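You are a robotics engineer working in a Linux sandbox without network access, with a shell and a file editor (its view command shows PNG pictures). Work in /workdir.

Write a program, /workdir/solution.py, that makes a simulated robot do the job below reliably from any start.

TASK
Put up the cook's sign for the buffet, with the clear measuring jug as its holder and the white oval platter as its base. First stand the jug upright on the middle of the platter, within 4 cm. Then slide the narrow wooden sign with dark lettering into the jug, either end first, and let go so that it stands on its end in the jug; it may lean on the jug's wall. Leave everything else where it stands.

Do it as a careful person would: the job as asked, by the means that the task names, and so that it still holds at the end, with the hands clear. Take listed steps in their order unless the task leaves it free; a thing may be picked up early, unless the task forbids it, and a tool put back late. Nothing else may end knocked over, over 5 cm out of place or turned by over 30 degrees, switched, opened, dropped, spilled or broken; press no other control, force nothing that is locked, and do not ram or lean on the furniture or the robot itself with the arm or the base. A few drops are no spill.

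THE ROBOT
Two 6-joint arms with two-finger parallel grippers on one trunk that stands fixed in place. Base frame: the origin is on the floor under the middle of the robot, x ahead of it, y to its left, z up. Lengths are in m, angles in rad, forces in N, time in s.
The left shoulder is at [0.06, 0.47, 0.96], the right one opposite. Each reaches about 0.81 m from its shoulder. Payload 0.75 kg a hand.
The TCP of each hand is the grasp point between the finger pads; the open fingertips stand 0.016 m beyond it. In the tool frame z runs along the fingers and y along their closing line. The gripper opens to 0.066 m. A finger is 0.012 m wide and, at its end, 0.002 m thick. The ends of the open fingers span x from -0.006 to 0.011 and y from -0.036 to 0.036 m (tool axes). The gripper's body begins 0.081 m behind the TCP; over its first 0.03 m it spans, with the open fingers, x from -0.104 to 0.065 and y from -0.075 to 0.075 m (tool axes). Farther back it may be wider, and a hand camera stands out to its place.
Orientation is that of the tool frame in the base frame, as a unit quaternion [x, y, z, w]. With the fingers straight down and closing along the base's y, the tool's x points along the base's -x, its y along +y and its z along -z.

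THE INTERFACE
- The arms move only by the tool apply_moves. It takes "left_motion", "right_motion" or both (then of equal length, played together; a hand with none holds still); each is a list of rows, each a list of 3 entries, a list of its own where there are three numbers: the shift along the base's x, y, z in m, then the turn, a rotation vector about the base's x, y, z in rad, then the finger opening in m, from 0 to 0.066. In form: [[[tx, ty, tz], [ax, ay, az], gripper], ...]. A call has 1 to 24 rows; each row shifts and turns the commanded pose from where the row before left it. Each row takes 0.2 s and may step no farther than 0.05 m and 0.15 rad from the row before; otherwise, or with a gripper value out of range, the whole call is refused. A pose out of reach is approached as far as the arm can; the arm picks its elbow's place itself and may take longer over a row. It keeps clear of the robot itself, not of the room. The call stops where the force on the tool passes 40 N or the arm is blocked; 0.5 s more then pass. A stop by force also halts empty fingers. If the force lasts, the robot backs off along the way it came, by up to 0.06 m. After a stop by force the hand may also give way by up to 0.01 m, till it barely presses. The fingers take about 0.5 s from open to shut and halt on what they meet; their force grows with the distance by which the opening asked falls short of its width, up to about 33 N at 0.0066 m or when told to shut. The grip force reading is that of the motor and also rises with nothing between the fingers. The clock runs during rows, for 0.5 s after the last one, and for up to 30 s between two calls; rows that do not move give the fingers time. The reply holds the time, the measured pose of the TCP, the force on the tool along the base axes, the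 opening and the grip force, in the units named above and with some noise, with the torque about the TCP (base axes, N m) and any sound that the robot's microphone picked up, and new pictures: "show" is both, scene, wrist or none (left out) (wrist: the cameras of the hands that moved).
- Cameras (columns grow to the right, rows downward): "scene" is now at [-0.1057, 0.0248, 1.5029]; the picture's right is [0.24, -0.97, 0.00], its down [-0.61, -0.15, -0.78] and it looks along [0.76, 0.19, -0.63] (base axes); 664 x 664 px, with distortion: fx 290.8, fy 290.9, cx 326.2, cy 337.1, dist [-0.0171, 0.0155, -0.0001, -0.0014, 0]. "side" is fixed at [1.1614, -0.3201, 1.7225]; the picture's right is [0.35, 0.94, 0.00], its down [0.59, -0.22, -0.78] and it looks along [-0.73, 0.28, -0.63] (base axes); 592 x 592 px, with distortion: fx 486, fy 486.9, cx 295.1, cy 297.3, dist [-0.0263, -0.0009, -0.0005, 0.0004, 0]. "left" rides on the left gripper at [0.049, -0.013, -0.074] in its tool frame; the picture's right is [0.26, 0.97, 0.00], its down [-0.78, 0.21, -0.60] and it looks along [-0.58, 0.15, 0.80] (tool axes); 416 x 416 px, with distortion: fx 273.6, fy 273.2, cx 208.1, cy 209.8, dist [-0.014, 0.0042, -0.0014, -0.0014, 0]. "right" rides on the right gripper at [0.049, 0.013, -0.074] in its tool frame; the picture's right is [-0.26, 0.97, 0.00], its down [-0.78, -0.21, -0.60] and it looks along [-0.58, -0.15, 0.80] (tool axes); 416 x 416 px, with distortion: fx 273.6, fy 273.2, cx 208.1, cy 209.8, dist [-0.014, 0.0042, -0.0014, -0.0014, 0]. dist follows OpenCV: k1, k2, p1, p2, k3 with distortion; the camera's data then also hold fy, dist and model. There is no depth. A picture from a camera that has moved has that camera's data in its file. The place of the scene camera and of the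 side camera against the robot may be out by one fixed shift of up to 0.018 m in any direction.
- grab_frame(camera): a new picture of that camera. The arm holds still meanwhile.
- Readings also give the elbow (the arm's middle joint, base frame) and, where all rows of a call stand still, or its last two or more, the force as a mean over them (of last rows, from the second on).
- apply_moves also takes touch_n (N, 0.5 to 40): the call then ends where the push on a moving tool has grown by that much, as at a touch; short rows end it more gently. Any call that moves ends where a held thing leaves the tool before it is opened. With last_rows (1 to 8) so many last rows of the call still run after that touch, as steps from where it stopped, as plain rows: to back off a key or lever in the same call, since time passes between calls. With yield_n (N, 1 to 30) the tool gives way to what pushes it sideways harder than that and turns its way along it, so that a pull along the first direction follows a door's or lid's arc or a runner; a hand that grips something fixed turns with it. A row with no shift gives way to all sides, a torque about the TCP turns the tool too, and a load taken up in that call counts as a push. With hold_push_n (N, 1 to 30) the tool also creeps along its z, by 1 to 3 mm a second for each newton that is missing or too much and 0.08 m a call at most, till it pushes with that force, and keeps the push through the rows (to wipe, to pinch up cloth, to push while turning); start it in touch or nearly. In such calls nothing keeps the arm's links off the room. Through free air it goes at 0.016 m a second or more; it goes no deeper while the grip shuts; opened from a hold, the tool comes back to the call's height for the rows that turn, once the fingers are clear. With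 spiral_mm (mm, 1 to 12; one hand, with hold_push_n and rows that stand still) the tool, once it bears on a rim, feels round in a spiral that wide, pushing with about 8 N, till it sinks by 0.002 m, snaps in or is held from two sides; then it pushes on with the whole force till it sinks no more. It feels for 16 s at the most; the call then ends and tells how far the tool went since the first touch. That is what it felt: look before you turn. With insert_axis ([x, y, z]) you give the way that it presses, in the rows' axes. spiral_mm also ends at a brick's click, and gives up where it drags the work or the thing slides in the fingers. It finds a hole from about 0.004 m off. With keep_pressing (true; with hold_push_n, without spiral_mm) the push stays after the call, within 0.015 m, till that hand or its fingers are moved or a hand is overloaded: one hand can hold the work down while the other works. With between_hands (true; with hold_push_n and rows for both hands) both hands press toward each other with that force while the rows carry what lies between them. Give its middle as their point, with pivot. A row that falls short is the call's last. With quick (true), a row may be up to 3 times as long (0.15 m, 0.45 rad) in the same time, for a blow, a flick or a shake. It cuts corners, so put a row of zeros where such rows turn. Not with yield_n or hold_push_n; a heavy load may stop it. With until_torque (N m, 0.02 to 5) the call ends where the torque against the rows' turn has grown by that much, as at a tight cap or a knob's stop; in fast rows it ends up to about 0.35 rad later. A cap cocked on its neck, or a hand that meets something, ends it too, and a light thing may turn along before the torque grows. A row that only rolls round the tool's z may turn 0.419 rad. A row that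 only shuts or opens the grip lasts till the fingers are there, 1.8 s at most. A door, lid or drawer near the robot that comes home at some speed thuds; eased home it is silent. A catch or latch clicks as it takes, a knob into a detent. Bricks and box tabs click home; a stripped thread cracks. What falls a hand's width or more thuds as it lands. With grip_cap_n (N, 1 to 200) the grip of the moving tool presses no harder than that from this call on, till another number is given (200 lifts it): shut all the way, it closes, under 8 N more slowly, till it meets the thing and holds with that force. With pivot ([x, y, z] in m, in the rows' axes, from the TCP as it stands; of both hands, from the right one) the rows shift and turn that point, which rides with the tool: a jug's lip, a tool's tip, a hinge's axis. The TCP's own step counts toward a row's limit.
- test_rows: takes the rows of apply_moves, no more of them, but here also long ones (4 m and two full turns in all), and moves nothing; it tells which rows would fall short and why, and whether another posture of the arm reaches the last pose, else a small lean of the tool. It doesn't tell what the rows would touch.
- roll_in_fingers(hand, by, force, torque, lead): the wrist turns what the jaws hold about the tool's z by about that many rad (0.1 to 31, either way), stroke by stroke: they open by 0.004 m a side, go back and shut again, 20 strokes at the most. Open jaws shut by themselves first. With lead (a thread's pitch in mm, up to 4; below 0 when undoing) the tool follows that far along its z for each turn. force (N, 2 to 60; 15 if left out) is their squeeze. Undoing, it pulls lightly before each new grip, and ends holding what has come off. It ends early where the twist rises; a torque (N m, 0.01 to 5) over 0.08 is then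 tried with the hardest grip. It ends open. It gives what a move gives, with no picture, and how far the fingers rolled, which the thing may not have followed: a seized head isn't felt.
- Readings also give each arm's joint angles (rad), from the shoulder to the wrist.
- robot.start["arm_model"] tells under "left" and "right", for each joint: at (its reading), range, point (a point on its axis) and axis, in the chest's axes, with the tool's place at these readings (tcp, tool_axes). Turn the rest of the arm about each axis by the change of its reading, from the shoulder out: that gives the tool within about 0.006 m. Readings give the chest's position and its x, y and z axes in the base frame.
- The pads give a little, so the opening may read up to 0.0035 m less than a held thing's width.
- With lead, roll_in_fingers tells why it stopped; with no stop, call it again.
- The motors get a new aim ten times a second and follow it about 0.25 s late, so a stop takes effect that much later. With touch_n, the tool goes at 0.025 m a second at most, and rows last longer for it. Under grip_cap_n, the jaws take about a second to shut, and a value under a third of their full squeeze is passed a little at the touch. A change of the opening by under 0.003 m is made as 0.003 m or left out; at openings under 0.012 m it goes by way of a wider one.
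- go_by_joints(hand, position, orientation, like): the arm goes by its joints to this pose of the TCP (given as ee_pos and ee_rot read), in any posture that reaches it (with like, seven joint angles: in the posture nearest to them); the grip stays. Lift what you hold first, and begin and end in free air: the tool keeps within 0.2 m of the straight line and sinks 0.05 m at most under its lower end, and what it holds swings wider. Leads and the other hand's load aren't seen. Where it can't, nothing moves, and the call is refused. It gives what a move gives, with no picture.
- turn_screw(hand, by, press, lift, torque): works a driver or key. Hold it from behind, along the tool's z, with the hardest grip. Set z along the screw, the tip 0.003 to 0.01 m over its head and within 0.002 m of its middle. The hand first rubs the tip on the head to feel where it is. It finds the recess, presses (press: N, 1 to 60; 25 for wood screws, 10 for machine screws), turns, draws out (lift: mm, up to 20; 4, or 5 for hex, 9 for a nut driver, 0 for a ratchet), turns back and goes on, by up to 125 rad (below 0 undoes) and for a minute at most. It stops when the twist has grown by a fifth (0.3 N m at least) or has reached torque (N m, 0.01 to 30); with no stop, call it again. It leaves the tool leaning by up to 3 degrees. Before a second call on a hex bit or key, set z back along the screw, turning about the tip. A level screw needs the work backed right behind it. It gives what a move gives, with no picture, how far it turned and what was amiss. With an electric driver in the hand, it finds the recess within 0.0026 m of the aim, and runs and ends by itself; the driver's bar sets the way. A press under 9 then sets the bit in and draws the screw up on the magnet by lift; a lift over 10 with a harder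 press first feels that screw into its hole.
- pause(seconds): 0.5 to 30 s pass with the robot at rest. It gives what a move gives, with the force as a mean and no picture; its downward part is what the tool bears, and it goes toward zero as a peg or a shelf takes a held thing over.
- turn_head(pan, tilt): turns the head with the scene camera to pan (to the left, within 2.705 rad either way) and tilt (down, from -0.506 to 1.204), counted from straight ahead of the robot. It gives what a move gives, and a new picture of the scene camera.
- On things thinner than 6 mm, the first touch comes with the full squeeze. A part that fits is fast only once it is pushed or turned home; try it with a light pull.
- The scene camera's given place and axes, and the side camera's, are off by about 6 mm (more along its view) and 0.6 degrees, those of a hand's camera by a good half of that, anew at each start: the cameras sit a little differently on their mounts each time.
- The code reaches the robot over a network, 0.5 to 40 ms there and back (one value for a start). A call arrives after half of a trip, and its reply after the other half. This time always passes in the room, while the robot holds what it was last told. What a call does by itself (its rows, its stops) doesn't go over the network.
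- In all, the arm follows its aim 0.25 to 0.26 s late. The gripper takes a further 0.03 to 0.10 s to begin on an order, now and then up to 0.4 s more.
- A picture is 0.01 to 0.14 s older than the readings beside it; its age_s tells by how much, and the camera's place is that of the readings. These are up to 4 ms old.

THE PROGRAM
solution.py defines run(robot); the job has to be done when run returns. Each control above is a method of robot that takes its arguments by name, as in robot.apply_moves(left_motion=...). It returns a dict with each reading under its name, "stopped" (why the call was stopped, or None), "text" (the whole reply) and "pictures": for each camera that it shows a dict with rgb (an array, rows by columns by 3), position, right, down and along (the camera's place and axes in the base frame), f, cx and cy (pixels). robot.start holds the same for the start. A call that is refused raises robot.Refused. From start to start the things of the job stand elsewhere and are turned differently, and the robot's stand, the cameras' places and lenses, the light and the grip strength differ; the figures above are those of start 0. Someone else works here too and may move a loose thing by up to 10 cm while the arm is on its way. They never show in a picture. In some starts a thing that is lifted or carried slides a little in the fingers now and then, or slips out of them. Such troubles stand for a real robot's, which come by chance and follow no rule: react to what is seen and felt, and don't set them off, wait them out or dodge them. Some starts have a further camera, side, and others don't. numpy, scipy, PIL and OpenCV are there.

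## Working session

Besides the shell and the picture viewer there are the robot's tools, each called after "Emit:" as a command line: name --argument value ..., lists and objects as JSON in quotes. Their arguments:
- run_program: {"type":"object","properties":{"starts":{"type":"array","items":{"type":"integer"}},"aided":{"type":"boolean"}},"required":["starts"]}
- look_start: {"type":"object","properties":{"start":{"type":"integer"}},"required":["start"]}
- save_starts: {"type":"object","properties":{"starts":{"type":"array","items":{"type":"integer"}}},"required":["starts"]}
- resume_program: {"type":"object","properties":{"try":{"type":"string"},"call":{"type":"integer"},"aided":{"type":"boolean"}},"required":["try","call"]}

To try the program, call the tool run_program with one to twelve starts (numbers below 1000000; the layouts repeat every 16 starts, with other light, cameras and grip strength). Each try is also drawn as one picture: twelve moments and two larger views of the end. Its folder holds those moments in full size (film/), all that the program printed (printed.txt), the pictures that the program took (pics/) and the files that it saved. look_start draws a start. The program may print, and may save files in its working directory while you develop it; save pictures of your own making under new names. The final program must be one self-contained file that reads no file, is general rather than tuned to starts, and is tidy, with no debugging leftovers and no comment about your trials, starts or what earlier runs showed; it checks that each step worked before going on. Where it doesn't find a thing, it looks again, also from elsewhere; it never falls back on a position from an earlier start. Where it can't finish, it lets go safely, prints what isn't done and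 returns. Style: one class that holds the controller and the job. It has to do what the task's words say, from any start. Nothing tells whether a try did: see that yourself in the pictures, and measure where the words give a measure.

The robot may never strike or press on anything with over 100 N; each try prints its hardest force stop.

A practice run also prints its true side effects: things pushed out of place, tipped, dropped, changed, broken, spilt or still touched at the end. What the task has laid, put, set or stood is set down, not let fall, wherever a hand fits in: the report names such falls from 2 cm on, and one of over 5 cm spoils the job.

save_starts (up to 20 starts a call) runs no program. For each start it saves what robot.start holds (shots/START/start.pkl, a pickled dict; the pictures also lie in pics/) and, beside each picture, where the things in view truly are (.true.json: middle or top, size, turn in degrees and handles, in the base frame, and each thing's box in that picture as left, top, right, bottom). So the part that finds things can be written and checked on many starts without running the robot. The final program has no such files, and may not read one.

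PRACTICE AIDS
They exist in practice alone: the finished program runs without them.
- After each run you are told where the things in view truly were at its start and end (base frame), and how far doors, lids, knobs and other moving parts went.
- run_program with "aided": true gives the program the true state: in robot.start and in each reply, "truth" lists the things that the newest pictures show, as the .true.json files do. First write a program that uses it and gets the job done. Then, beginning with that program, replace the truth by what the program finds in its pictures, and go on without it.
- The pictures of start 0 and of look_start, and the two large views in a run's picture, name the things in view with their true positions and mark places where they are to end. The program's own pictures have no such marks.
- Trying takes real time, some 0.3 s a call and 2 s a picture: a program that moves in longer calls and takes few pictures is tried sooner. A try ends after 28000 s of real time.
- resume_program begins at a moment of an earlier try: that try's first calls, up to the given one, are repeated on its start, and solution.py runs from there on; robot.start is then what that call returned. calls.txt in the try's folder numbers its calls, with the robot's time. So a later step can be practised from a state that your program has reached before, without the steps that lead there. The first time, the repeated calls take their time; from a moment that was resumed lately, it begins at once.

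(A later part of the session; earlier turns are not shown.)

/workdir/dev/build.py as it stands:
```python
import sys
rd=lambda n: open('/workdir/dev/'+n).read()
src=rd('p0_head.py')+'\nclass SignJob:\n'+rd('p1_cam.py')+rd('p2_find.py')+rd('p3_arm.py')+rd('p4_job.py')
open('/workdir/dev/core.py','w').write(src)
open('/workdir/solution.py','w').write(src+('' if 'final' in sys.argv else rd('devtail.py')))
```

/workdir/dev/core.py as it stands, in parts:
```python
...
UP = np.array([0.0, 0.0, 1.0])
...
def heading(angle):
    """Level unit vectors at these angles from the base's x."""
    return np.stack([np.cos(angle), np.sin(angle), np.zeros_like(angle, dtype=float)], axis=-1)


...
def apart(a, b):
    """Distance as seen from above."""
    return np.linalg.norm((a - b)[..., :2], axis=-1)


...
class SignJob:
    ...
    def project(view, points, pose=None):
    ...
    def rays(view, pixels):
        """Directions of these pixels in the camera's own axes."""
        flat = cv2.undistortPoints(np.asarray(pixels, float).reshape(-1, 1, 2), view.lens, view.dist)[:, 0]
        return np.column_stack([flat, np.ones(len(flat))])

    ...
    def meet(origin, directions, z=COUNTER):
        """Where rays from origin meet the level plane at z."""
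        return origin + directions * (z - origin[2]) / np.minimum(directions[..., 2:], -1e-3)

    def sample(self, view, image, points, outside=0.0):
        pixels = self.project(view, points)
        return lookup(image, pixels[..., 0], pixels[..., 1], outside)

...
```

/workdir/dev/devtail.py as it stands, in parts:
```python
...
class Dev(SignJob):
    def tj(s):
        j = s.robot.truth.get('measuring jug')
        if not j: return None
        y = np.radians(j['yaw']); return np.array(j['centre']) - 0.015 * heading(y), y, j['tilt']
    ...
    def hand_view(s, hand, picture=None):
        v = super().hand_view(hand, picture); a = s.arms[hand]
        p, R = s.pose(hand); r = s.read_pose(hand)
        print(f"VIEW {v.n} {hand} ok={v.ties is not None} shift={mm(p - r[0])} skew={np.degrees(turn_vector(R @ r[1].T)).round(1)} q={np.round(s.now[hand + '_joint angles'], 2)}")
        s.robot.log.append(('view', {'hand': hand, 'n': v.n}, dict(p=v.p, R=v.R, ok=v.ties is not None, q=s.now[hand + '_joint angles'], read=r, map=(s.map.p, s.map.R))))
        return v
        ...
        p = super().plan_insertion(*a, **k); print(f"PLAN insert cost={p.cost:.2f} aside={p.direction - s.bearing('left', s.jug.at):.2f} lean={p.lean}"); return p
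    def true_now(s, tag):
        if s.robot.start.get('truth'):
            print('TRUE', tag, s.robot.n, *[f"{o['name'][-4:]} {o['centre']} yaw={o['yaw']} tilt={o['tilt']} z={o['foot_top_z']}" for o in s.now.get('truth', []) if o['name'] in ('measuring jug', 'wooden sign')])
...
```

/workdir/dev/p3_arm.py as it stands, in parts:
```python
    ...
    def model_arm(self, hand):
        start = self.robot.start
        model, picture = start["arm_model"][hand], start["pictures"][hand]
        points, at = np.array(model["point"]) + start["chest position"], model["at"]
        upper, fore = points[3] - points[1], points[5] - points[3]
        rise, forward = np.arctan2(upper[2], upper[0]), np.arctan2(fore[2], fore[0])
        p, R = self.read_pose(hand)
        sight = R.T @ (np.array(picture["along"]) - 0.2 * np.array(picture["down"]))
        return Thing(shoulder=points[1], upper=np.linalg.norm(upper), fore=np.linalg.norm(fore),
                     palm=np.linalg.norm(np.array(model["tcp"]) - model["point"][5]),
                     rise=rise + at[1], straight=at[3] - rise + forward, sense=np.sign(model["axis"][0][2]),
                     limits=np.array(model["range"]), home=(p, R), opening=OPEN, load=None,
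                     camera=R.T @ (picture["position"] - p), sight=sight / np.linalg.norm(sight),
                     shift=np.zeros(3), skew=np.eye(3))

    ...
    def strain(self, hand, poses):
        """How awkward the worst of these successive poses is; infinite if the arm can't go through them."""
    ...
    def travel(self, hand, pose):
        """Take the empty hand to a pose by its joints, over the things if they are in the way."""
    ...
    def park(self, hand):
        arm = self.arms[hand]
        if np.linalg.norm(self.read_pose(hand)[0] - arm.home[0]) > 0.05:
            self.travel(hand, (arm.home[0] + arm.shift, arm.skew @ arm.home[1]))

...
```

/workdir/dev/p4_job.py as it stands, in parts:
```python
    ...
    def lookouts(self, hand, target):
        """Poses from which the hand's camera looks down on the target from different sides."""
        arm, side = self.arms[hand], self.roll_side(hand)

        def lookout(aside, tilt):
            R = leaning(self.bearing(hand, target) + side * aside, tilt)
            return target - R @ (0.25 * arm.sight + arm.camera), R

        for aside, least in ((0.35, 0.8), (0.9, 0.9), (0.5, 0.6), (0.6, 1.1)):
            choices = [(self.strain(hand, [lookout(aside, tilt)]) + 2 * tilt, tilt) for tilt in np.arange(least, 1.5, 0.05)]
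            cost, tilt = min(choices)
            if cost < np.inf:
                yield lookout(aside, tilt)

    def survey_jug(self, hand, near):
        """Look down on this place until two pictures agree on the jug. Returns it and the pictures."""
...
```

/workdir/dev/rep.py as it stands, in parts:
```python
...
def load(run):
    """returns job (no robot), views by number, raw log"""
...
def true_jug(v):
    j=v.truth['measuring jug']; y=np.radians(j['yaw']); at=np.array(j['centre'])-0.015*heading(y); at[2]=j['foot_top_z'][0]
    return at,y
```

```bash
cd /workdir/dev; rm -f /tmp/a.png; cat > t10.py <<'E'
import sys; sys.path.insert(0,'/workdir/dev')
from rep import *
job,views,log=load('007_start0')
def ratio(v,o):
    H,W=v.rgb.shape[:2]; px=np.dstack(np.meshgrid(np.arange(W),np.arange(H))).reshape(-1,2)
    pts=job.meet(v.p,job.rays(v,px)@v.R.T).reshape(H,W,3)
    return v.tone-job.sample(o,o.tone,pts)
tiles=[]
for a,b in ((4,6),(6,4),(20,23),(23,20)):
    v,o=views[a],views[b]; r=ratio(v,o)@np.float32([1.5,-.8,.3]); r-=np.median(r)
    g=np.clip(128+r*400,0,255).astype(np.uint8); g=cv2.cvtColor(g,cv2.COLOR_GRAY2BGR)
    im=v.rgb[...,::-1].astype(np.uint8)
    at,y=true_jug(v)
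    g=cv2.resize(g,None,fx=1.5,fy=1.5); im=cv2.resize(im,None,fx=1.5,fy=1.5)
    for r_,z in [(0.066, 0.128),(0.082,0.126),(0.094,0.115),(0.097,0.08),(0.097,0.045),(-0.0715,0.145)]:
        u=job.project(v,at+r_*heading(y)+z*UP)*1.5+.25; cv2.circle(g,(int(u[0]),int(u[1])),2,(0,0,255),-1)
    tiles.append(np.hstack([im,g]))
cv2.imwrite('/tmp/a.png',np.vstack(tiles[:2])); cv2.imwrite('/tmp/b.png',np.vstack(tiles[2:]))
E
rm -f /tmp/b.png; python3 t10.py
```

```text
(no output)
```

View /tmp/a.png

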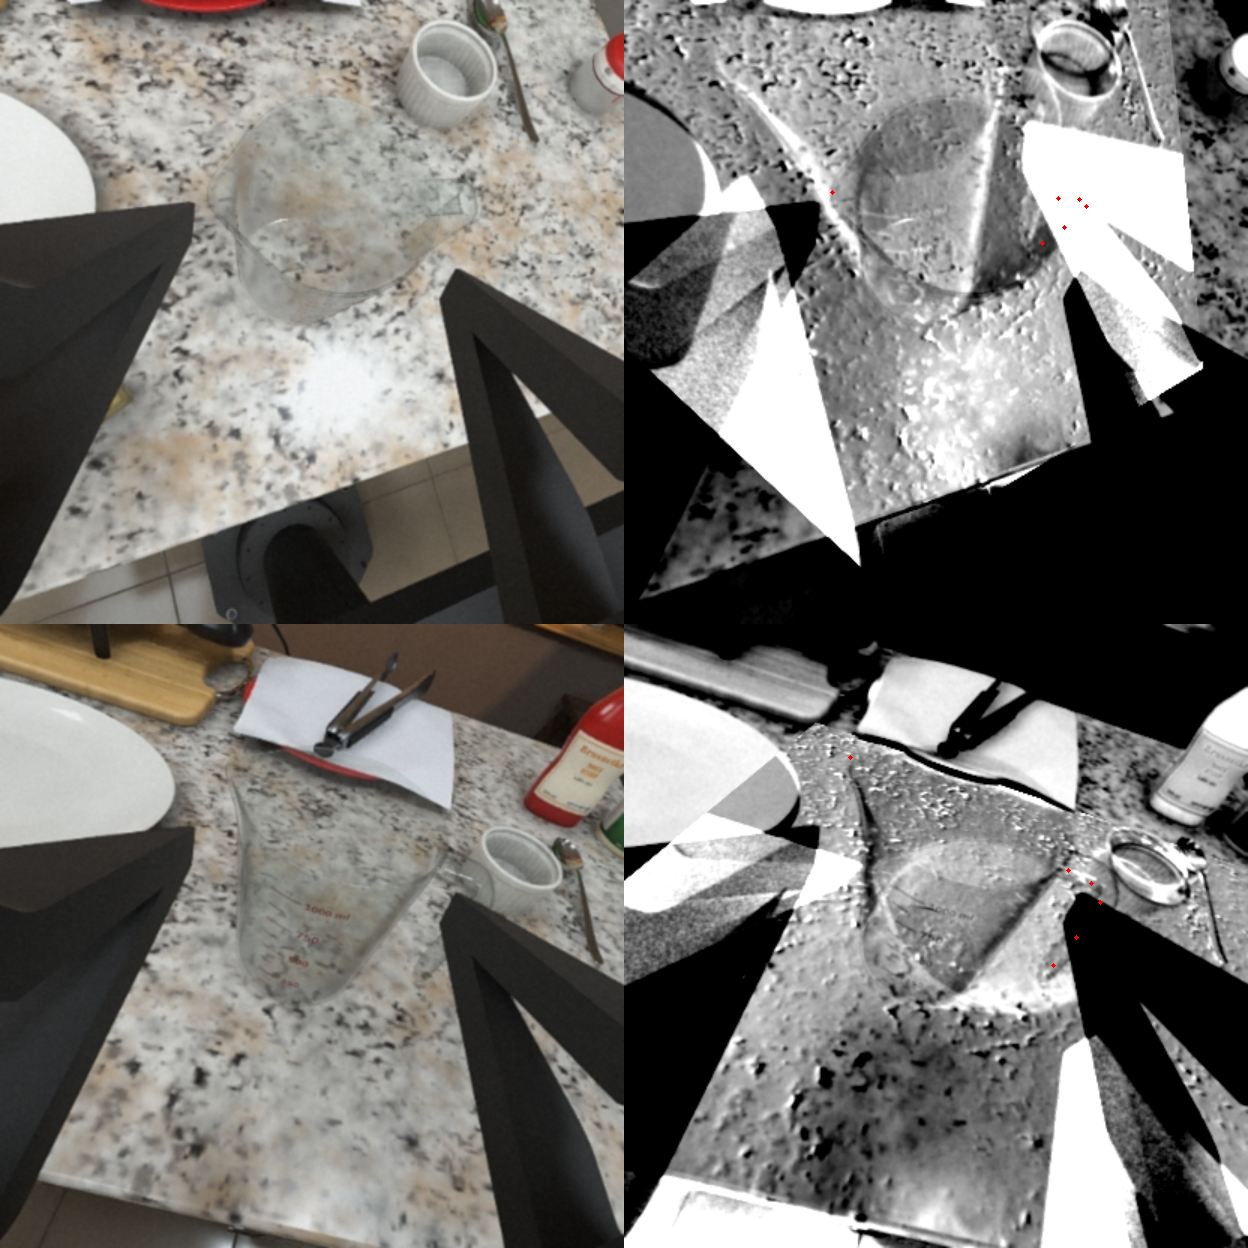

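View /tmp/b.png

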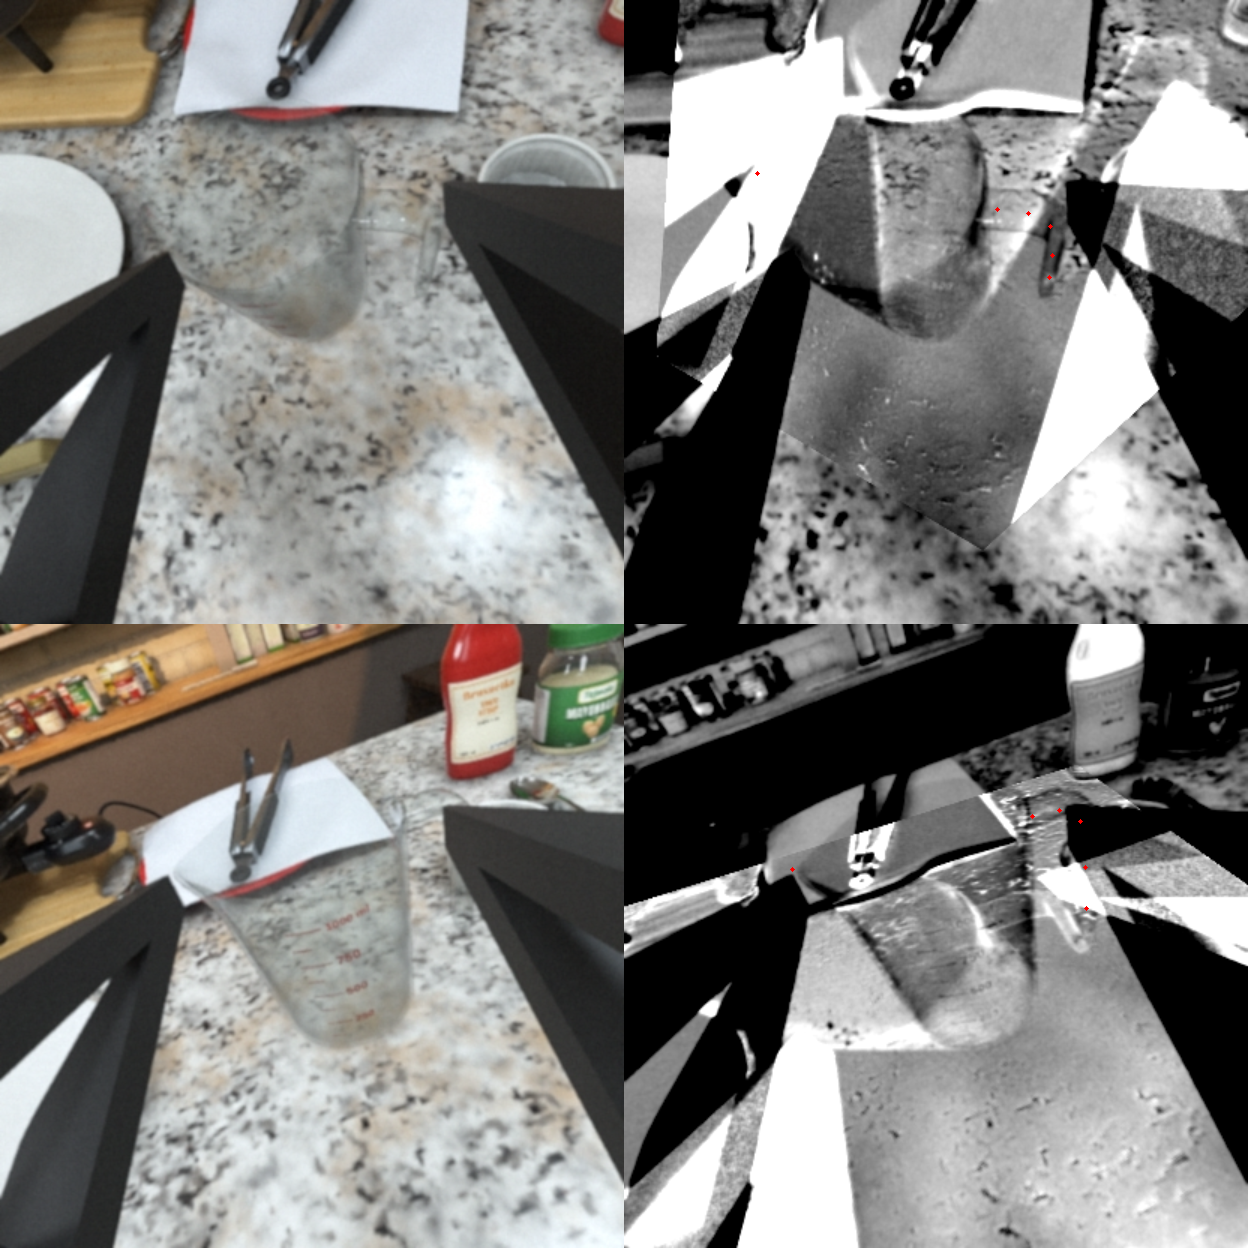

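```bash
cd /workdir/dev; python3 - <<'E'
s=open('p3_arm.py').read()
s=s.replace('- 0.2 * np.array(picture["down"])','- 0.3 * np.array(picture["down"])')
open('p3_arm.py','w').write(s)
s=open('p4_job.py').read()
s=s.replace('for aside, least in ((0.35, 0.8), (0.9, 0.9), (0.5, 0.6), (0.6, 1.1)):','for aside, least in ((0.25, 0.5), (0.6, 0.5), (0.95, 0.5), (0.4, 1.0), (-0.3, 0.5), (-0.7, 0.5)):')
s=s.replace('cost, tilt = min(choices)\n','cost, tilt = min(choices)\n')
s=s.replace('choices = [(self.strain(hand, [lookout(aside, tilt)]) + 2 * tilt, tilt)','choices = [(self.strain(hand, [lookout(aside, tilt)]) + 8 * tilt, tilt)')
open('p4_job.py','w').write(s)
s=open('devtail.py').read()
s=s.replace('''    def true_now(s, tag):''','''    def survey_jug(s, hand, near):
        if not getattr(s, 'collected', False):
            s.collected = True
            for h in ('left', 'right'):
                if h != hand and apart(near, s.arms[h].shoulder) > 0.76: continue
                for pose in s.lookouts(h, near + 0.125 * UP):
                    s.travel(h, pose); s.hand_view(h)
                s.park(h)
        jug, views = super().survey_jug(hand, near)
        if jug: jug.yaw = s.tj()[1]
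        return jug, views
    def true_now(s, tag):''')
open('devtail.py','w').write(s)
E
python3 build.py
```

```text
(no output)
```

Emit:
run_program --starts '[1,3,9,10]' --aided true

```text
start 1: the program ran to its end; ended at 128 s after 101 calls; force stops 0; side effects: none; picture: runs/008_start1/film.png
truly, at the start (base frame, m): measuring jug middle [0.429, 0.027, 0.982], turned -16.0 degrees; serving platter middle [0.62, 0.32, 0.924], turned -90.0 degrees; wooden sign middle [0.389, 0.325, 0.932], turned 110.0 degrees; dial middle [0.67, -0.41, 0.958], turned to 0.0 degrees (shut 0.0, open 355.0); kitchen timer middle [0.67, -0.41, 0.927], turned -105.0 degrees
truly, at the end (base frame, m): measuring jug middle [0.637, 0.316, 0.989], turned 35.0 degrees; serving platter middle [0.62, 0.32, 0.924], turned -90.0 degrees; wooden sign middle [0.621, 0.304, 1.005], turned 29.0 degrees; dial middle [0.67, -0.41, 0.958], turned to 0.0 degrees (shut 0.0, open 355.0); kitchen timer middle [0.67, -0.41, 0.927], turned -105.0 degrees
truly, parts that move: dial turns from 0 (shut) to 355 (open) degrees: 0 at the start, 0 to 0 on the way, 0 at the end; pan unit drawer slides from 0 (shut) to 495 (open) mm: 0 at the start, 0 to 0 on the way, 0 at the end; top linen unit drawer slides from 0 (shut) to 495 (open) mm: 0 at the start, 0 to 0 on the way, 0 at the end; tongs lock ring slides from 0 (shut) to 13 (open) mm: -0 at the start, -0 to -0 on the way, -0 at the end; heat dial turns from 0 (shut) to 220 (open) degrees: 40 at the start, 40 to 40 on the way, 40 at the end
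7.0,-6.7,9.5] o=0.019 q=[0.38,0.18,0.0,1.09,-0.3,0.89,-2.72]  
  . 88 apply left t=109.5 p=[0.5972,0.3104,1.2358] F=[8.9,-2.0,-1.9] o=0.019 q=[0.38,0.16,0.0,1.1,-0.31,0.89,-2.7]  
  . 89 apply left t=110.3 p=[0.5932,0.3096,1.2427] F=[15.3,-4.6,4.2] o=0.019 q=[0.38,0.15,0.0,1.09,-0.32,0.89,-2.7]  
  . 90 apply left t=112.5 p=[0.5973,0.3085,1.1596] F=[12.1,-5.7,1.5] o=0.019 q=[0.37,0.13,0.0,1.37,-0.35,0.7,-2.62]  
  . 91 apply left t=113.2 p=[0.5984,0.3114,1.1616] F=[-7.3,0.9,-7.1] o=0.019 q=[0.36,0.13,0.0,1.37,-0.34,0.7,-2.63]  
  . 92 apply left t=113.9 p=[0.5994,0.3111,1.1677] F=[-14.2,6.1,-8.9] o=0.019 q=[0.36,0.13,0.0,1.35,-0.34,0.7,-2.64]  
  . 93 apply left t=114.7 p=[0.6022,0.3103,1.1578] F=[-13.0,5.5,-8.4] o=0.019 q=[0.36,0.15,0.0,1.35,-0.34,0.7,-2.64]  
  . 94 apply left t=116.2 p=[0.6103,0.3083,1.1043] F=[0.6,-1.4,5.7] o=0.019 q=[0.35,0.2,0.0,1.43,-0.33,0.62,-2.63]  
TRUE before set_down 94  jug [0.637, 0.316, 0.989] yaw=35.0 tilt=0 z=[0.916, 1.061] sign [0.621, 0.303, 1.034] yaw=-82.0 tilt=90 z=[0.949, 1.119]
  . 95 apply left t=118.3 p=[0.6097,0.3089,1.0799] F=[0.7,-0.5,5.6] o=0.019 q=[0.35,0.2,0.0,1.5,-0.37,0.55,-2.58] {'hold_push_n': 3,'insert_axis': [0,0,-1]} 
TRUE before fingers 95  jug [0.637, 0.316, 0.989] yaw=35.0 tilt=0 z=[0.916, 1.061] sign [0.621, 0.303, 1.01] yaw=-84.0 tilt=90 z=[0.924, 1.095]
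  . 96 apply left t=119.9 p=[0.61,0.309,1.0789] F=[-8.7,1.5,-0.4] o=0.0441 q=[0.35,0.21,0.0,1.5,-0.37,0.55,-2.58]  
TRUE fingers 0.044->0.0441 96  jug [0.637, 0.316, 0.989] yaw=35.0 tilt=0 z=[0.916, 1.061] sign [0.621, 0.304, 1.005] yaw=86.0 tilt=90 z=[0.92, 1.09]
  . 97 apply left t=121.6 p=[0.5619,0.3101,1.1064] F=[15.5,-4.6,2.3] o=0.0441 q=[0.39,0.05,0.0,1.6,-0.38,0.64,-2.56]  
TRUE before fingers 97  jug [0.637, 0.316, 0.989] yaw=35.0 tilt=0 z=[0.916, 1.061] sign [0.621, 0.304, 1.005] yaw=29.0 tilt=90 z=[0.92, 1.09]
  . 98 apply left t=123.2 p=[0.5609,0.3105,1.1067] F=[14.4,-5.8,1.0] o=0.0659 q=[0.39,0.05,0.0,1.61,-0.38,0.64,-2.56]  
TRUE fingers 0.066->0.0659 98  jug [0.637, 0.316, 0.989] yaw=35.0 tilt=0 z=[0.916, 1.061] sign [0.621, 0.304, 1.005] yaw=29.0 tilt=90 z=[0.92, 1.09]
  . 99 go_by left t=124.8 p=[0.4279,0.4325,1.1764] F=[8.1,-1.9,0.6] o=0.0659 q=[0.2,-0.29,0.0,1.6,-0.19,1.27,-1.29]  
  . 100 go_by left t=126.5 p=[0.223,0.4697,1.227] F=[5.2,-1.7,6.3] o=0.0659 q=[0.01,-0.67,0.0,1.58,-0.01,1.9,0.0]  
  . 101 go_by left t=127.6 p=[0.2991,0.4697,1.1561] F=[-7.7,-2.0,-10.5] o=0.0659 q=[0.0,-0.34,0.0,1.6,0.0,1.9,0.0]  
cpu 18.895477499

start 3: the program ran to its end; ended at 818 s after 503 calls; force stops 0; side effects: measuring jug tipped; measuring jug was dropped, not set down; picture: runs/008_start3/film.png
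truly, at the start (base frame, m): measuring jug middle [0.47, -0.159, 0.982], turned -131.0 degrees; serving platter middle [0.68, 0.285, 0.924], turned -86.0 degrees; wooden sign middle [0.448, 0.137, 0.932], turned 93.0 degrees
truly, at the end (base frame, m): measuring jug middle [0.308, 0.702, 0.048], turned 104.0 degrees; serving platter middle [0.68, 0.285, 0.924], turned -86.0 degrees; wooden sign middle [0.448, 0.137, 0.932], turned 93.0 degrees
truly, parts that move: pan unit drawer slides from 0 (shut) to 495 (open) mm: 0 at the start, 0 to 0 on the way, 0 at the end; top linen unit drawer slides from 0 (shut) to 495 (open) mm: 0 at the start, 0 to 0 on the way, 0 at the end; tongs lock ring slides from 0 (shut) to 13 (open) mm: -0 at the start, -0 to -0 on the way, -0 at the end; dial turns from 0 (shut) to 355 (open) degrees: 0 at the start, 0 to 0 on the way, 0 at the end; heat dial turns from 0 (shut) to 220 (open) degrees: 40 at the start, 40 to 40 on the way, 40 at the end; ketchup bottle flip lid turns from 0 (shut) to 150 (open) degrees: -0 at the start, -0 to -0 on the way, -0 at the end
8]  
  . 495 go_by left t=803.4 p=[0.4451,0.239,1.1554] F=[-9.5,5.4,-7.8] o=0.0657 q=[0.6,0.02,0.0,1.31,-0.13,1.33,1.21]  
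  . 496 go_by left t=805.3 p=[0.4709,0.2413,1.1874] F=[-9.5,3.1,-6.3] o=0.0657 q=[0.41,0.15,0.0,1.03,0.23,1.5,2.79]  
VIEW 497 left ok=True shift=[ 2.2  5.7 -3.9] skew=[ 0.5 -3.1 -2.9] q=[0.41 0.15 0.   1.03 0.23 1.5  2.79]
JUG view 487 at=[0.558 0.215 0.91 ] score=0.11 handle=0.15@240 err=[ 245.9 -472.9] yawerr=136 tilt=86
JUG view 489 at=[0.481 0.203 0.91 ] score=0.10 handle=0.13@339 err=[ 169.4 -484.4] yawerr=-125 tilt=86
JUG view 491 at=[0.573 0.287 0.91 ] score=0.15 handle=0.11@159 err=[ 260.9 -400.4] yawerr=55 tilt=86
JUG view 493 at=[0.552 0.227 0.91 ] score=0.20 handle=0.24@0 err=[ 239.9 -460.9] yawerr=-104 tilt=86
JUG view 497 at=[0.526 0.146 0.91 ] score=0.13 handle=0.17@87 err=[ 214.4 -541.4] yawerr=-17 tilt=86
  . 498 go_by left t=809.1 p=[0.4852,0.2509,1.1877] F=[-20.3,5.3,-15.4] o=0.0657 q=[0.3,0.3,0.0,0.81,0.44,1.71,2.4]  
VIEW 499 left ok=True shift=[ 0.5  5.9 -5. ] skew=[-0.2 -3.7 -2.6] q=[0.3  0.3  0.   0.81 0.44 1.71 2.4 ]
JUG view 487 at=[0.558 0.215 0.91 ] score=0.11 handle=0.14@240 err=[ 245.9 -472.9] yawerr=136 tilt=86
JUG view 489 at=[0.518 0.157 0.91 ] score=0.09 handle=0.14@348 err=[ 206.4 -530.9] yawerr=-116 tilt=86
JUG view 491 at=[0.504 0.077 0.91 ] score=0.13 handle=0.15@180 err=[ 192.4 -610.9] yawerr=76 tilt=86
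JUG view 493 at=[0.552 0.226 0.91 ] score=0.20 handle=0.20@0 err=[ 239.9 -461.4] yawerr=-104 tilt=86
JUG view 497 at=[0.526 0.147 0.91 ] score=0.11 handle=0.15@87 err=[ 214.4 -540.9] yawerr=-17 tilt=86
JUG view 499 at=[0.58 0.11 0.91] score=0.13 handle=0.26@105 err=[ 268.4 -577.9] yawerr=1 tilt=86
Trouble: the jug was not found
TRUE before fingers 499  jug [0.308, 0.702, 0.048] yaw=104.0 tilt=86 z=[-0.049, 0.146] sign [0.448, 0.137, 0.932] yaw=93.0 tilt=0 z=[0.91, 0.955]
  . 500 apply left t=813.9 p=[0.4855,0.2511,1.188] F=[-9.9,3.0,-6.0] o=0.0657 q=[0.3,0.31,0.0,0.8,0.44,1.71,2.4]  
TRUE fingers 0.066->0.0657 500  jug [0.308, 0.702, 0.048] yaw=104.0 tilt=86 z=[-0.049, 0.146] sign [0.448, 0.137, 0.932] yaw=93.0 tilt=0 z=[0.91, 0.955]
  . 501 apply left t=815.0 p=[0.4612,0.265,1.2223] F=[0.6,-1.6,-7.0] o=0.0657 q=[0.28,0.31,0.0,0.67,0.47,1.87,2.46]  
  . 502 go_by left t=816.7 p=[0.4092,0.375,1.1896] F=[16.3,-4.0,12.3] o=0.0657 q=[0.14,0.02,0.0,1.12,0.24,1.88,1.23]  
  . 503 go_by left t=818.3 p=[0.3056,0.4684,1.1525] F=[12.1,-1.0,9.2] o=0.0657 q=[0.0,-0.31,0.0,1.58,0.0,1.9,0.0]  
cpu 314.652587608

start 9: the program ran to its end; ended at 136 s after 104 calls; force stops 0; side effects: none; picture: runs/008_start9/film.png
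truly, at the start (base frame, m): measuring jug middle [0.423, -0.077, 0.982], turned 123.0 degrees; serving platter middle [0.546, 0.401, 0.924], turned 95.0 degrees; wooden sign middle [0.36, 0.297, 0.932], turned 101.0 degrees; dial middle [0.62, -0.36, 0.958], turned to 0.0 degrees (shut 0.0, open 355.0); kitchen timer middle [0.62, -0.36, 0.927], turned -105.0 degrees
truly, at the end (base frame, m): measuring jug middle [0.546, 0.413, 0.989], turned 142.0 degrees; serving platter middle [0.546, 0.401, 0.924], turned 95.0 degrees; wooden sign middle [0.558, 0.417, 1.005], turned 116.0 degrees; dial middle [0.62, -0.36, 0.958], turned to 0.0 degrees (shut 0.0, open 355.0); kitchen timer middle [0.62, -0.36, 0.927], turned -105.0 degrees
truly, parts that move: dial turns from 0 (shut) to 355 (open) degrees: 0 at the start, 0 to 0 on the way, 0 at the end; top linen unit drawer slides from 0 (shut) to 495 (open) mm: 0 at the start, 0 to 0 on the way, 0 at the end; tongs lock ring slides from 0 (shut) to 13 (open) mm: -0 at the start, -0 to -0 on the way, -0 at the end; pan unit drawer slides from 0 (shut) to 495 (open) mm: 0 at the start, 0 to 0 on the way, 0 at the end; ketchup bottle flip lid turns from 0 (shut) to 150 (open) degrees: -0 at the start, -0 to -0 on the way, -0 at the end; second linen unit drawer slides from 0 (shut) to 495 (open) mm: 0 at the start, 0 to 0 on the way, 0 at the end; heat dial turns from 0 (shut) to 220 (open) degrees: 40 at the start, 40 to 40 on the way, 40 at the end
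rr=[ -9.8 -15.2   1. ] yaw=-145.0 tilt=92
     in hand [-50.9  -1.   37. ] -> [-53.2  -2.   40.4] angle [55.  53.9] nominal err=[-11.1 -16.5   4.8]
  . 92 apply left t=118.6 p=[0.5542,0.3927,1.2479] F=[-15.3,7.9,-15.2] o=0.0191 q=[0.36,0.03,0.0,1.23,-0.64,1.06,-2.58]  
  . 93 apply left t=120.7 p=[0.558,0.3899,1.1525] F=[16.7,-6.9,6.6] o=0.0191 q=[0.37,0.0,0.0,1.57,-0.77,0.85,-2.35]  
  . 94 apply left t=121.5 p=[0.553,0.3903,1.1628] F=[16.6,-7.2,6.6] o=0.0191 q=[0.37,-0.02,0.0,1.57,-0.77,0.84,-2.35]  
  . 95 apply left t=123.0 p=[0.5498,0.3917,1.1115] F=[10.2,-6.0,4.3] o=0.0191 q=[0.37,-0.02,0.0,1.75,-0.91,0.71,-2.15]  
  . 96 apply left t=123.7 p=[0.55,0.3927,1.1113] F=[0.0,1.4,2.2] o=0.0191 q=[0.37,-0.02,0.0,1.76,-0.92,0.71,-2.14]  
  . 97 apply left t=124.5 p=[0.552,0.3915,1.1041] F=[-4.0,2.6,0.7] o=0.0191 q=[0.37,-0.01,0.0,1.76,-0.92,0.71,-2.13]  
TRUE before set_down 97  jug [0.546, 0.413, 0.989] yaw=142.0 tilt=0 z=[0.916, 1.061] sign [0.555, 0.414, 1.024] yaw=-121.0 tilt=91 z=[0.938, 1.109]
  . 98 apply left t=126.7 p=[0.5529,0.3916,1.0858] F=[3.0,-0.7,7.7] o=0.0191 q=[0.37,0.0,0.0,1.8,-1.0,0.68,-2.04] {'hold_push_n': 3,'insert_axis': [0,0,-1]} 
TRUE before fingers 98  jug [0.546, 0.413, 0.989] yaw=142.0 tilt=0 z=[0.916, 1.061] sign [0.556, 0.415, 1.006] yaw=-127.0 tilt=91 z=[0.92, 1.091]
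  . 99 apply left t=128.2 p=[0.5524,0.3911,1.0837] F=[1.8,-0.9,5.3] o=0.0443 q=[0.37,0.0,0.0,1.81,-1.0,0.67,-2.04]  
TRUE fingers 0.044->0.0443 99  jug [0.546, 0.413, 0.989] yaw=142.0 tilt=0 z=[0.916, 1.061] sign [0.558, 0.417, 1.005] yaw=-72.0 tilt=90 z=[0.92, 1.09]
  . 100 apply left t=129.9 p=[0.5035,0.3752,1.1139] F=[14.7,-6.7,3.4] o=0.0443 q=[0.47,-0.13,0.0,1.86,-0.94,0.82,-2.1]  
TRUE before fingers 100  jug [0.546, 0.413, 0.989] yaw=142.0 tilt=0 z=[0.916, 1.061] sign [0.558, 0.417, 1.005] yaw=116.0 tilt=90 z=[0.92, 1.09]
  . 101 apply left t=131.4 p=[0.502,0.3753,1.1137] F=[12.9,-6.0,3.5] o=0.0659 q=[0.48,-0.14,0.0,1.86,-0.94,0.82,-2.09]  
TRUE fingers 0.066->0.0659 101  jug [0.546, 0.413, 0.989] yaw=142.0 tilt=0 z=[0.916, 1.061] sign [0.558, 0.417, 1.005] yaw=116.0 tilt=90 z=[0.92, 1.09]
  . 102 go_by left t=133.0 p=[0.3856,0.4814,1.1657] F=[-0.2,-0.6,-9.7] o=0.0659 q=[0.25,-0.39,0.0,1.74,-0.48,1.36,-1.05]  
  . 103 go_by left t=134.4 p=[0.2222,0.4707,1.222] F=[1.6,-1.4,-10.6] o=0.0659 q=[0.0,-0.67,0.0,1.6,-0.0,1.9,-0.01]  
  . 104 go_by left t=135.6 p=[0.299,0.471,1.1546] F=[-9.2,0.9,-12.3] o=0.0659 q=[-0.01,-0.34,0.0,1.6,0.0,1.9,-0.01]  
cpu 19.308160086

start 10: the program ran to its end; ended at 235 s after 177 calls; force stops 0; side effects: none; picture: runs/008_start10/film.png
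truly, at the start (base frame, m): measuring jug middle [0.422, -0.227, 0.982], turned -121.0 degrees; serving platter middle [0.639, 0.208, 0.924], turned -91.0 degrees; wooden sign middle [0.475, 0.119, 0.932], turned 84.0 degrees; dial middle [0.67, -0.51, 0.958], turned to 0.0 degrees (shut 0.0, open 355.0); kitchen timer middle [0.67, -0.51, 0.927], turned -105.0 degrees
truly, at the end (base frame, m): measuring jug middle [0.671, 0.177, 0.989], turned -82.0 degrees; serving platter middle [0.639, 0.208, 0.924], turned -91.0 degrees; wooden sign middle [0.475, 0.119, 0.932], turned 84.0 degrees; pan unit drawer middle [0.606, 0.37, 0.786], slid to 0.0 (shut 0.0, open 0.495); heat dial middle [0.956, 0.114, 1.003], turned to 40.0 degrees (shut 0.0, open 220.0); glass lid middle [0.97, 0.313, 1.093], turned -109.0 degrees; heat control middle [0.965, 0.146, 0.98], turned -90.0 degrees; tongs lock ring middle [0.823, -0.074, 0.929], slid to -0.0 (shut 0.0, open 0.013); electric skillet middle [0.968, 0.319, 0.992], turned -90.0 degrees; dial middle [0.67, -0.51, 0.958], turned to 0.0 degrees (shut 0.0, open 355.0); bamboo board middle [0.945, 0.307, 0.919], turned -90.0 degrees; kitchen timer middle [0.67, -0.51, 0.927], turned -105.0 degrees
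truly, parts that move: dial turns from 0 (shut) to 355 (open) degrees: 0 at the start, 0 to 0 on the way, 0 at the end; top linen unit drawer slides from 0 (shut) to 495 (open) mm: 0 at the start, 0 to 0 on the way, 0 at the end; pan unit drawer slides from 0 (shut) to 495 (open) mm: 0 at the start, 0 to 0 on the way, 0 at the end; tongs lock ring slides from 0 (shut) to 13 (open) mm: -0 at the start, -0 to -0 on the way, -0 at the end; heat dial turns from 0 (shut) to 220 (open) degrees: 40 at the start, 40 to 40 on the way, 40 at the end
659 q=[0.38,0.61,0.0,0.97,0.6,0.86,2.26]  
  . 166 apply left t=219.9 p=[0.6301,0.1469,1.0434] F=[-16.4,6.9,-4.3] o=0.0659 q=[0.38,0.61,0.0,0.97,0.6,0.86,2.28]  
  . 167 apply left t=220.9 p=[0.6302,0.1469,1.0465] F=[-22.0,9.4,-6.5] o=0.0659 q=[0.38,0.61,0.0,0.96,0.59,0.87,2.29]  
TRUE before fingers 167  jug [0.669, 0.172, 0.989] yaw=-74.0 tilt=0 z=[0.916, 1.061] sign [0.475, 0.119, 0.932] yaw=84.0 tilt=0 z=[0.91, 0.955]
  . 168 apply left t=222.6 p=[0.6306,0.1473,1.0474] F=[-18.4,7.5,-0.3] o=0.0104 q=[0.39,0.61,0.0,0.95,0.59,0.87,2.29]  
TRUE fingers 0.000->0.0104 168  jug [0.67, 0.172, 0.989] yaw=-74.0 tilt=0 z=[0.916, 1.062] sign [0.475, 0.119, 0.932] yaw=84.0 tilt=0 z=[0.91, 0.955]
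  . 169 apply left t=224.0 p=[0.6311,0.1461,1.0916] F=[-31.0,10.8,-12.5] o=0.0067 q=[0.39,0.64,0.0,0.76,0.53,1.02,2.39]  
  . 170 apply left t=224.9 p=[0.6201,0.1612,1.0737] F=[26.4,-10.9,3.9] o=0.0063 q=[0.41,0.51,0.0,1.03,0.41,0.83,2.53]  
VIEW 172 left ok=True shift=[-5.2 -4.2  1.9] skew=[ 0.4 -2.4  0.1] q=[0.41 0.51 0.   1.03 0.41 0.83 2.53]
PLATTER [171, 172] at=[0.644 0.212 0.916] yaw=85 score=0.55 err=[5. 4.]
  . 173 apply left t=226.7 p=[0.6197,0.1673,1.0604] F=[26.7,-11.9,3.3] o=0.0063 q=[0.41,0.48,0.0,1.13,0.43,0.74,2.5]  
TRUE before set_down 173  jug [0.661, 0.187, 1.002] yaw=-73.0 tilt=7 z=[0.919, 1.084] sign [0.475, 0.119, 0.932] yaw=84.0 tilt=0 z=[0.91, 0.955]
  . 174 apply left t=228.8 p=[0.6166,0.1682,1.0541] F=[18.4,-9.0,8.4] o=0.0063 q=[0.4,0.45,0.0,1.21,0.49,0.67,2.43] {'hold_push_n': 3,'insert_axis': [0,0,-1]} 
TRUE before fingers 174  jug [0.661, 0.187, 0.997] yaw=-73.0 tilt=8 z=[0.911, 1.083] sign [0.475, 0.119, 0.932] yaw=84.0 tilt=0 z=[0.91, 0.955]
  . 175 apply left t=231.6 p=[0.6169,0.1682,1.0541] F=[2.6,-1.1,-0.2] o=0.0403 q=[0.4,0.45,0.0,1.21,0.49,0.66,2.43]  
TRUE fingers 0.040->0.0403 175  jug [0.671, 0.177, 0.989] yaw=-82.0 tilt=0 z=[0.916, 1.061] sign [0.475, 0.119, 0.932] yaw=84.0 tilt=0 z=[0.91, 0.955]
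  . 176 apply left t=233.3 p=[0.5956,0.2003,1.1136] F=[22.0,-9.1,5.8] o=0.0403 q=[0.36,0.35,0.0,1.16,0.44,0.86,2.5]  
TRUE before fingers 176  jug [0.671, 0.177, 0.989] yaw=-82.0 tilt=0 z=[0.916, 1.061] sign [0.475, 0.119, 0.932] yaw=84.0 tilt=0 z=[0.91, 0.955]
  . 177 apply left t=235.3 p=[0.5955,0.2005,1.1136] F=[-1.1,1.2,-0.8] o=0.0659 q=[0.36,0.35,0.0,1.16,0.44,0.86,2.5]  
TRUE fingers 0.066->0.0659 177  jug [0.671, 0.177, 0.989] yaw=-82.0 tilt=0 z=[0.916, 1.061] sign [0.475, 0.119, 0.932] yaw=84.0 tilt=0 z=[0.91, 0.955]
cpu 41.72058272
```

```bash
cd /workdir/runs; awk '/PLAN jug/{f=1} f' 008_start3/printed.txt | head -50 | cut -c1-190
```

```text
PLAN jug left [0.68  0.284 0.916] None
PLAN jug right [ 0.46 -0.08  0.91] cost=1.00 tilt=25 aside=0.40 side=1 askew=11
  . 40 go_by right t=49.8 p=[0.4249,-0.1657,1.1486] F=[16.4,17.5,13.8] o=0.066 q=[0.77,0.23,0.0,1.02,-0.18,1.57,-1.2]  
  . 41 go_by right t=51.5 p=[0.4202,-0.1661,1.1323] F=[17.1,15.4,12.7] o=0.066 q=[0.73,0.19,0.0,1.12,-0.07,1.49,0.1]  
  . 42 go_by right t=53.1 p=[0.4143,-0.1675,1.1183] F=[15.5,14.3,9.9] o=0.066 q=[0.69,0.15,0.0,1.23,0.04,1.41,1.4]  
  . 43 go_by right t=54.8 p=[0.4078,-0.169,1.1062] F=[13.7,12.5,7.3] o=0.066 q=[0.65,0.11,0.0,1.33,0.14,1.34,2.69]  
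  . 44 apply right t=55.5 p=[0.4129,-0.1597,1.1098] F=[9.1,6.3,7.4] o=0.066 q=[0.66,0.11,0.0,1.34,0.14,1.28,2.7]  
VIEW 45 right ok=True shift=[11.2  5.6 -2.2] skew=[-1.9 -1.1 -1.2] q=[0.66 0.11 0.   1.34 0.14 1.28 2.7 ]
JUG view 45 at=[ 0.487 -0.144  0.91 ] score=0.21 handle=0.39@231 err=[7.4 3.7] yawerr=2 tilt=0
  . 46 apply right t=57.5 p=[0.4265,-0.125,1.0827] F=[-12.6,-11.5,-8.3] o=0.066 q=[0.71,0.2,0.0,1.31,0.12,1.19,2.75]  
  . 47 apply right t=58.3 p=[0.4305,-0.1214,1.0805] F=[-10.5,-9.7,-4.1] o=0.066 q=[0.71,0.21,0.0,1.3,0.12,1.18,2.75]  
  . 48 apply right t=59.6 p=[0.4368,-0.116,1.0387] F=[3.2,2.4,7.9] o=0.066 q=[0.71,0.24,0.0,1.4,0.13,1.04,2.74]  
  . 49 apply right t=60.4 p=[0.435,-0.1141,1.0319] F=[-1.3,-1.3,2.8] o=0.066 q=[0.72,0.25,0.0,1.4,0.13,1.04,2.74]  
TRUE before fingers 49  jug [0.47, -0.159, 0.982] yaw=-131.0 tilt=0 z=[0.91, 1.055] sign [0.448, 0.137, 0.932] yaw=93.0 tilt=0 z=[0.91, 0.955]
  . 50 apply right t=62.1 p=[0.4336,-0.1142,1.029] F=[2.7,0.6,5.7] o=0.0055 q=[0.72,0.25,0.0,1.41,0.13,1.05,2.74]  
TRUE fingers 0.000->0.0055 50  jug [0.479, -0.151, 0.988] yaw=-120.0 tilt=8 z=[0.905, 1.071] sign [0.448, 0.137, 0.932] yaw=93.0 tilt=0 z=[0.91, 0.955]
  . 51 apply right t=63.2 p=[0.4328,-0.1141,1.0487] F=[-11.5,-9.5,-10.0] o=0.0055 q=[0.72,0.25,0.0,1.34,0.13,1.12,2.74]  
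  . 52 apply right t=64.0 p=[0.4345,-0.114,1.0517] F=[-6.9,-4.9,-10.6] o=0.0055 q=[0.72,0.25,0.0,1.33,0.12,1.13,2.75]  
  . 53 apply right t=64.7 p=[0.4359,-0.1148,1.0559] F=[-6.1,-4.8,-10.9] o=0.0055 q=[0.72,0.25,0.0,1.32,0.12,1.14,2.75]  
  . 54 apply right t=66.7 p=[0.4003,-0.0666,1.1109] F=[-15.3,-16.5,-12.8] o=0.0055 q=[0.8,0.3,0.0,1.09,0.2,1.3,2.58]  
  . 55 apply right t=68.4 p=[0.4005,-0.064,1.0545] F=[1.8,1.7,5.5] o=0.0055 q=[0.8,0.3,0.0,1.26,0.21,1.14,2.54]  
  . 56 apply right t=69.1 p=[0.4008,-0.0623,1.0459] F=[-4.2,-5.1,-2.7] o=0.0055 q=[0.8,0.31,0.0,1.27,0.21,1.14,2.54]  
TRUE before set_down 56  jug [0.456, -0.085, 1.004] yaw=-105.0 tilt=8 z=[0.92, 1.088] sign [0.448, 0.137, 0.932] yaw=93.0 tilt=0 z=[0.91, 0.955]
  . 57 apply right t=71.3 p=[0.4006,-0.0617,1.0297] F=[8.3,7.3,17.7] o=0.0055 q=[0.8,0.31,0.0,1.33,0.21,1.08,2.52] {'hold_push_n': 3,'insert_axis': [0,0,-1]} 
TRUE before fingers 57  jug [0.455, -0.084, 0.988] yaw=-105.0 tilt=8 z=[0.903, 1.072] sign [0.448, 0.137, 0.932] yaw=93.0 tilt=0 z=[0.91, 0.955]
  . 58 apply right t=72.8 p=[0.4003,-0.0619,1.0246] F=[3.0,2.2,7.0] o=0.0405 q=[0.8,0.31,0.0,1.34,0.22,1.06,2.51]  
TRUE fingers 0.040->0.0405 58  jug [0.463, -0.086, 0.985] yaw=-105.0 tilt=4 z=[0.906, 1.063] sign [0.448, 0.137, 0.932] yaw=93.0 tilt=0 z=[0.91, 0.955]
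  . 59 apply right t=75.0 p=[0.3908,-0.1004,1.0916] F=[14.7,14.9,6.0] o=0.0405 q=[0.76,0.21,0.0,1.25,0.22,1.29,2.53]  
TRUE before fingers 59  jug [0.463, -0.082, 0.982] yaw=-101.0 tilt=0 z=[0.91, 1.055] sign [0.448, 0.137, 0.932] yaw=93.0 tilt=0 z=[0.91, 0.955]
  . 60 apply right t=76.5 p=[0.3911,-0.1016,1.0914] F=[13.6,13.0,4.5] o=0.066 q=[0.76,0.21,0.0,1.26,0.22,1.29,2.53]  
TRUE fingers 0.066->0.066 60  jug [0.463, -0.082, 0.982] yaw=-101.0 tilt=0 z=[0.91, 1.055] sign [0.448, 0.137, 0.932] yaw=93.0 tilt=0 z=[0.91, 0.955]
PLATTER [61] at=[0.688 0.296 0.916] yaw=95 score=0.80 err=[ 8. 11.]
SIGN [61] at=[0.453 0.142 0.932] d=[-0.058  0.998 -0.   ] up=[-0.    -0.001  1.   ] ov=[0.95] err=[4.6 5.4 0.5] yaw=93.0 tilt=0
  . 62 go_by right t=78.5 p=[0.427,-0.1369,1.1848] F=[-15.8,-11.5,-16.1] o=0.066 q=[0.64,0.22,0.0,0.96,0.24,1.46,2.77]  
VIEW 63 right ok=True shift=[ 9.1  7.2 -2.6] skew=[-1.8 -1.2 -1.8] q=[0.64 0.22 0.   0.96 0.24 1.46 2.77]
  . 64 go_by right t=80.0 p=[0.4476,-0.1506,1.1822] F=[-20.7,-10.3,-17.7] o=0.066 q=[0.5,0.32,0.0,0.83,0.49,1.59,2.36]  
VIEW 65 right ok=True shift=[ 9.4  8.3 -5. ] skew=[-2.5 -0.5 -2.1] q=[0.5  0.32 0.   0.83 0.49 1.59 2.36]
JUG view 63 at=[ 0.473 -0.064  0.91 ] score=0.23 handle=0.23@84 err=[7.1 3.3] yawerr=-175 tilt=0
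JUG view 65 at=[ 0.473 -0.065  0.91 ] score=0.29 handle=0.33@252 err=[7.1 2.3] yawerr=-7 tilt=0
PLATTER [61, 63, 65] at=[0.688 0.296 0.916] yaw=95 score=0.80 err=[ 8. 11.]
PLAN jug left [0.688 0.296 0.916] cost=2.33 tilt=52 aside=-0.55 side=-1 askew=17
  . 66 go_by right t=83.1 p=[0.4173,-0.3273,1.1649] F=[17.0,6.0,10.3] o=0.066 q=[0.26,0.03,0.0,1.21,0.25,1.74,1.18]  
  . 67 go_by right t=84.7 p=[0.3061,-0.4683,1.1531] F=[12.9,1.6,8.4] o=0.066 q=[0.0,-0.31,0.0,1.58,0.01,1.9,-0.0]  
  . 68 go_by left t=86.4 p=[0.4345,0.2562,1.1468] F=[-10.9,6.4,-6.4] o=0.066 q=[0.39,0.06,0.0,1.26,0.29,1.51,1.18]  
  . 69 go_by left t=88.0 p=[0.4133,-0.0183,1.1319] F=[-15.5,15.2,-7.9] o=0.066 q=[0.78,0.45,0.0,0.93,0.58,1.11,2.36]  
  . 70 apply left t=88.9 p=[0.4153,-0.042,1.1224] F=[-0.4,0.3,3.4] o=0.066 q=[0.81,0.51,0.0,0.87,0.58,1.07,2.38]  
VIEW 71 left ok=True shift=[ 1.7 -1.3 -4.3] skew=[-0.9 -4.4 -1.5] q=[0.81 0.51 0.   0.87 0.58 1.07 2.38]
JUG view 71 at=[ 0.471 -0.062  0.91 ] score=0.19 handle=0.23@261 err=[4.6 5.3] yawerr=2 tilt=0
  . 72 apply left t=91.0 p=[0.4183,-0.0738,1.0783] F=[-15.3,18.4,-5.9] o=0.066 q=[0.86,0.6,0.0,0.86,0.54,0.97,2.41]  
  . 73 apply left t=92.2 p=[0.4199,-0.0853,1.0522] F=[3.3,-2.5,6.9] o=0.066 q=[0.87,0.62,0.0,0.92,0.56,0.87,2.37]  
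```

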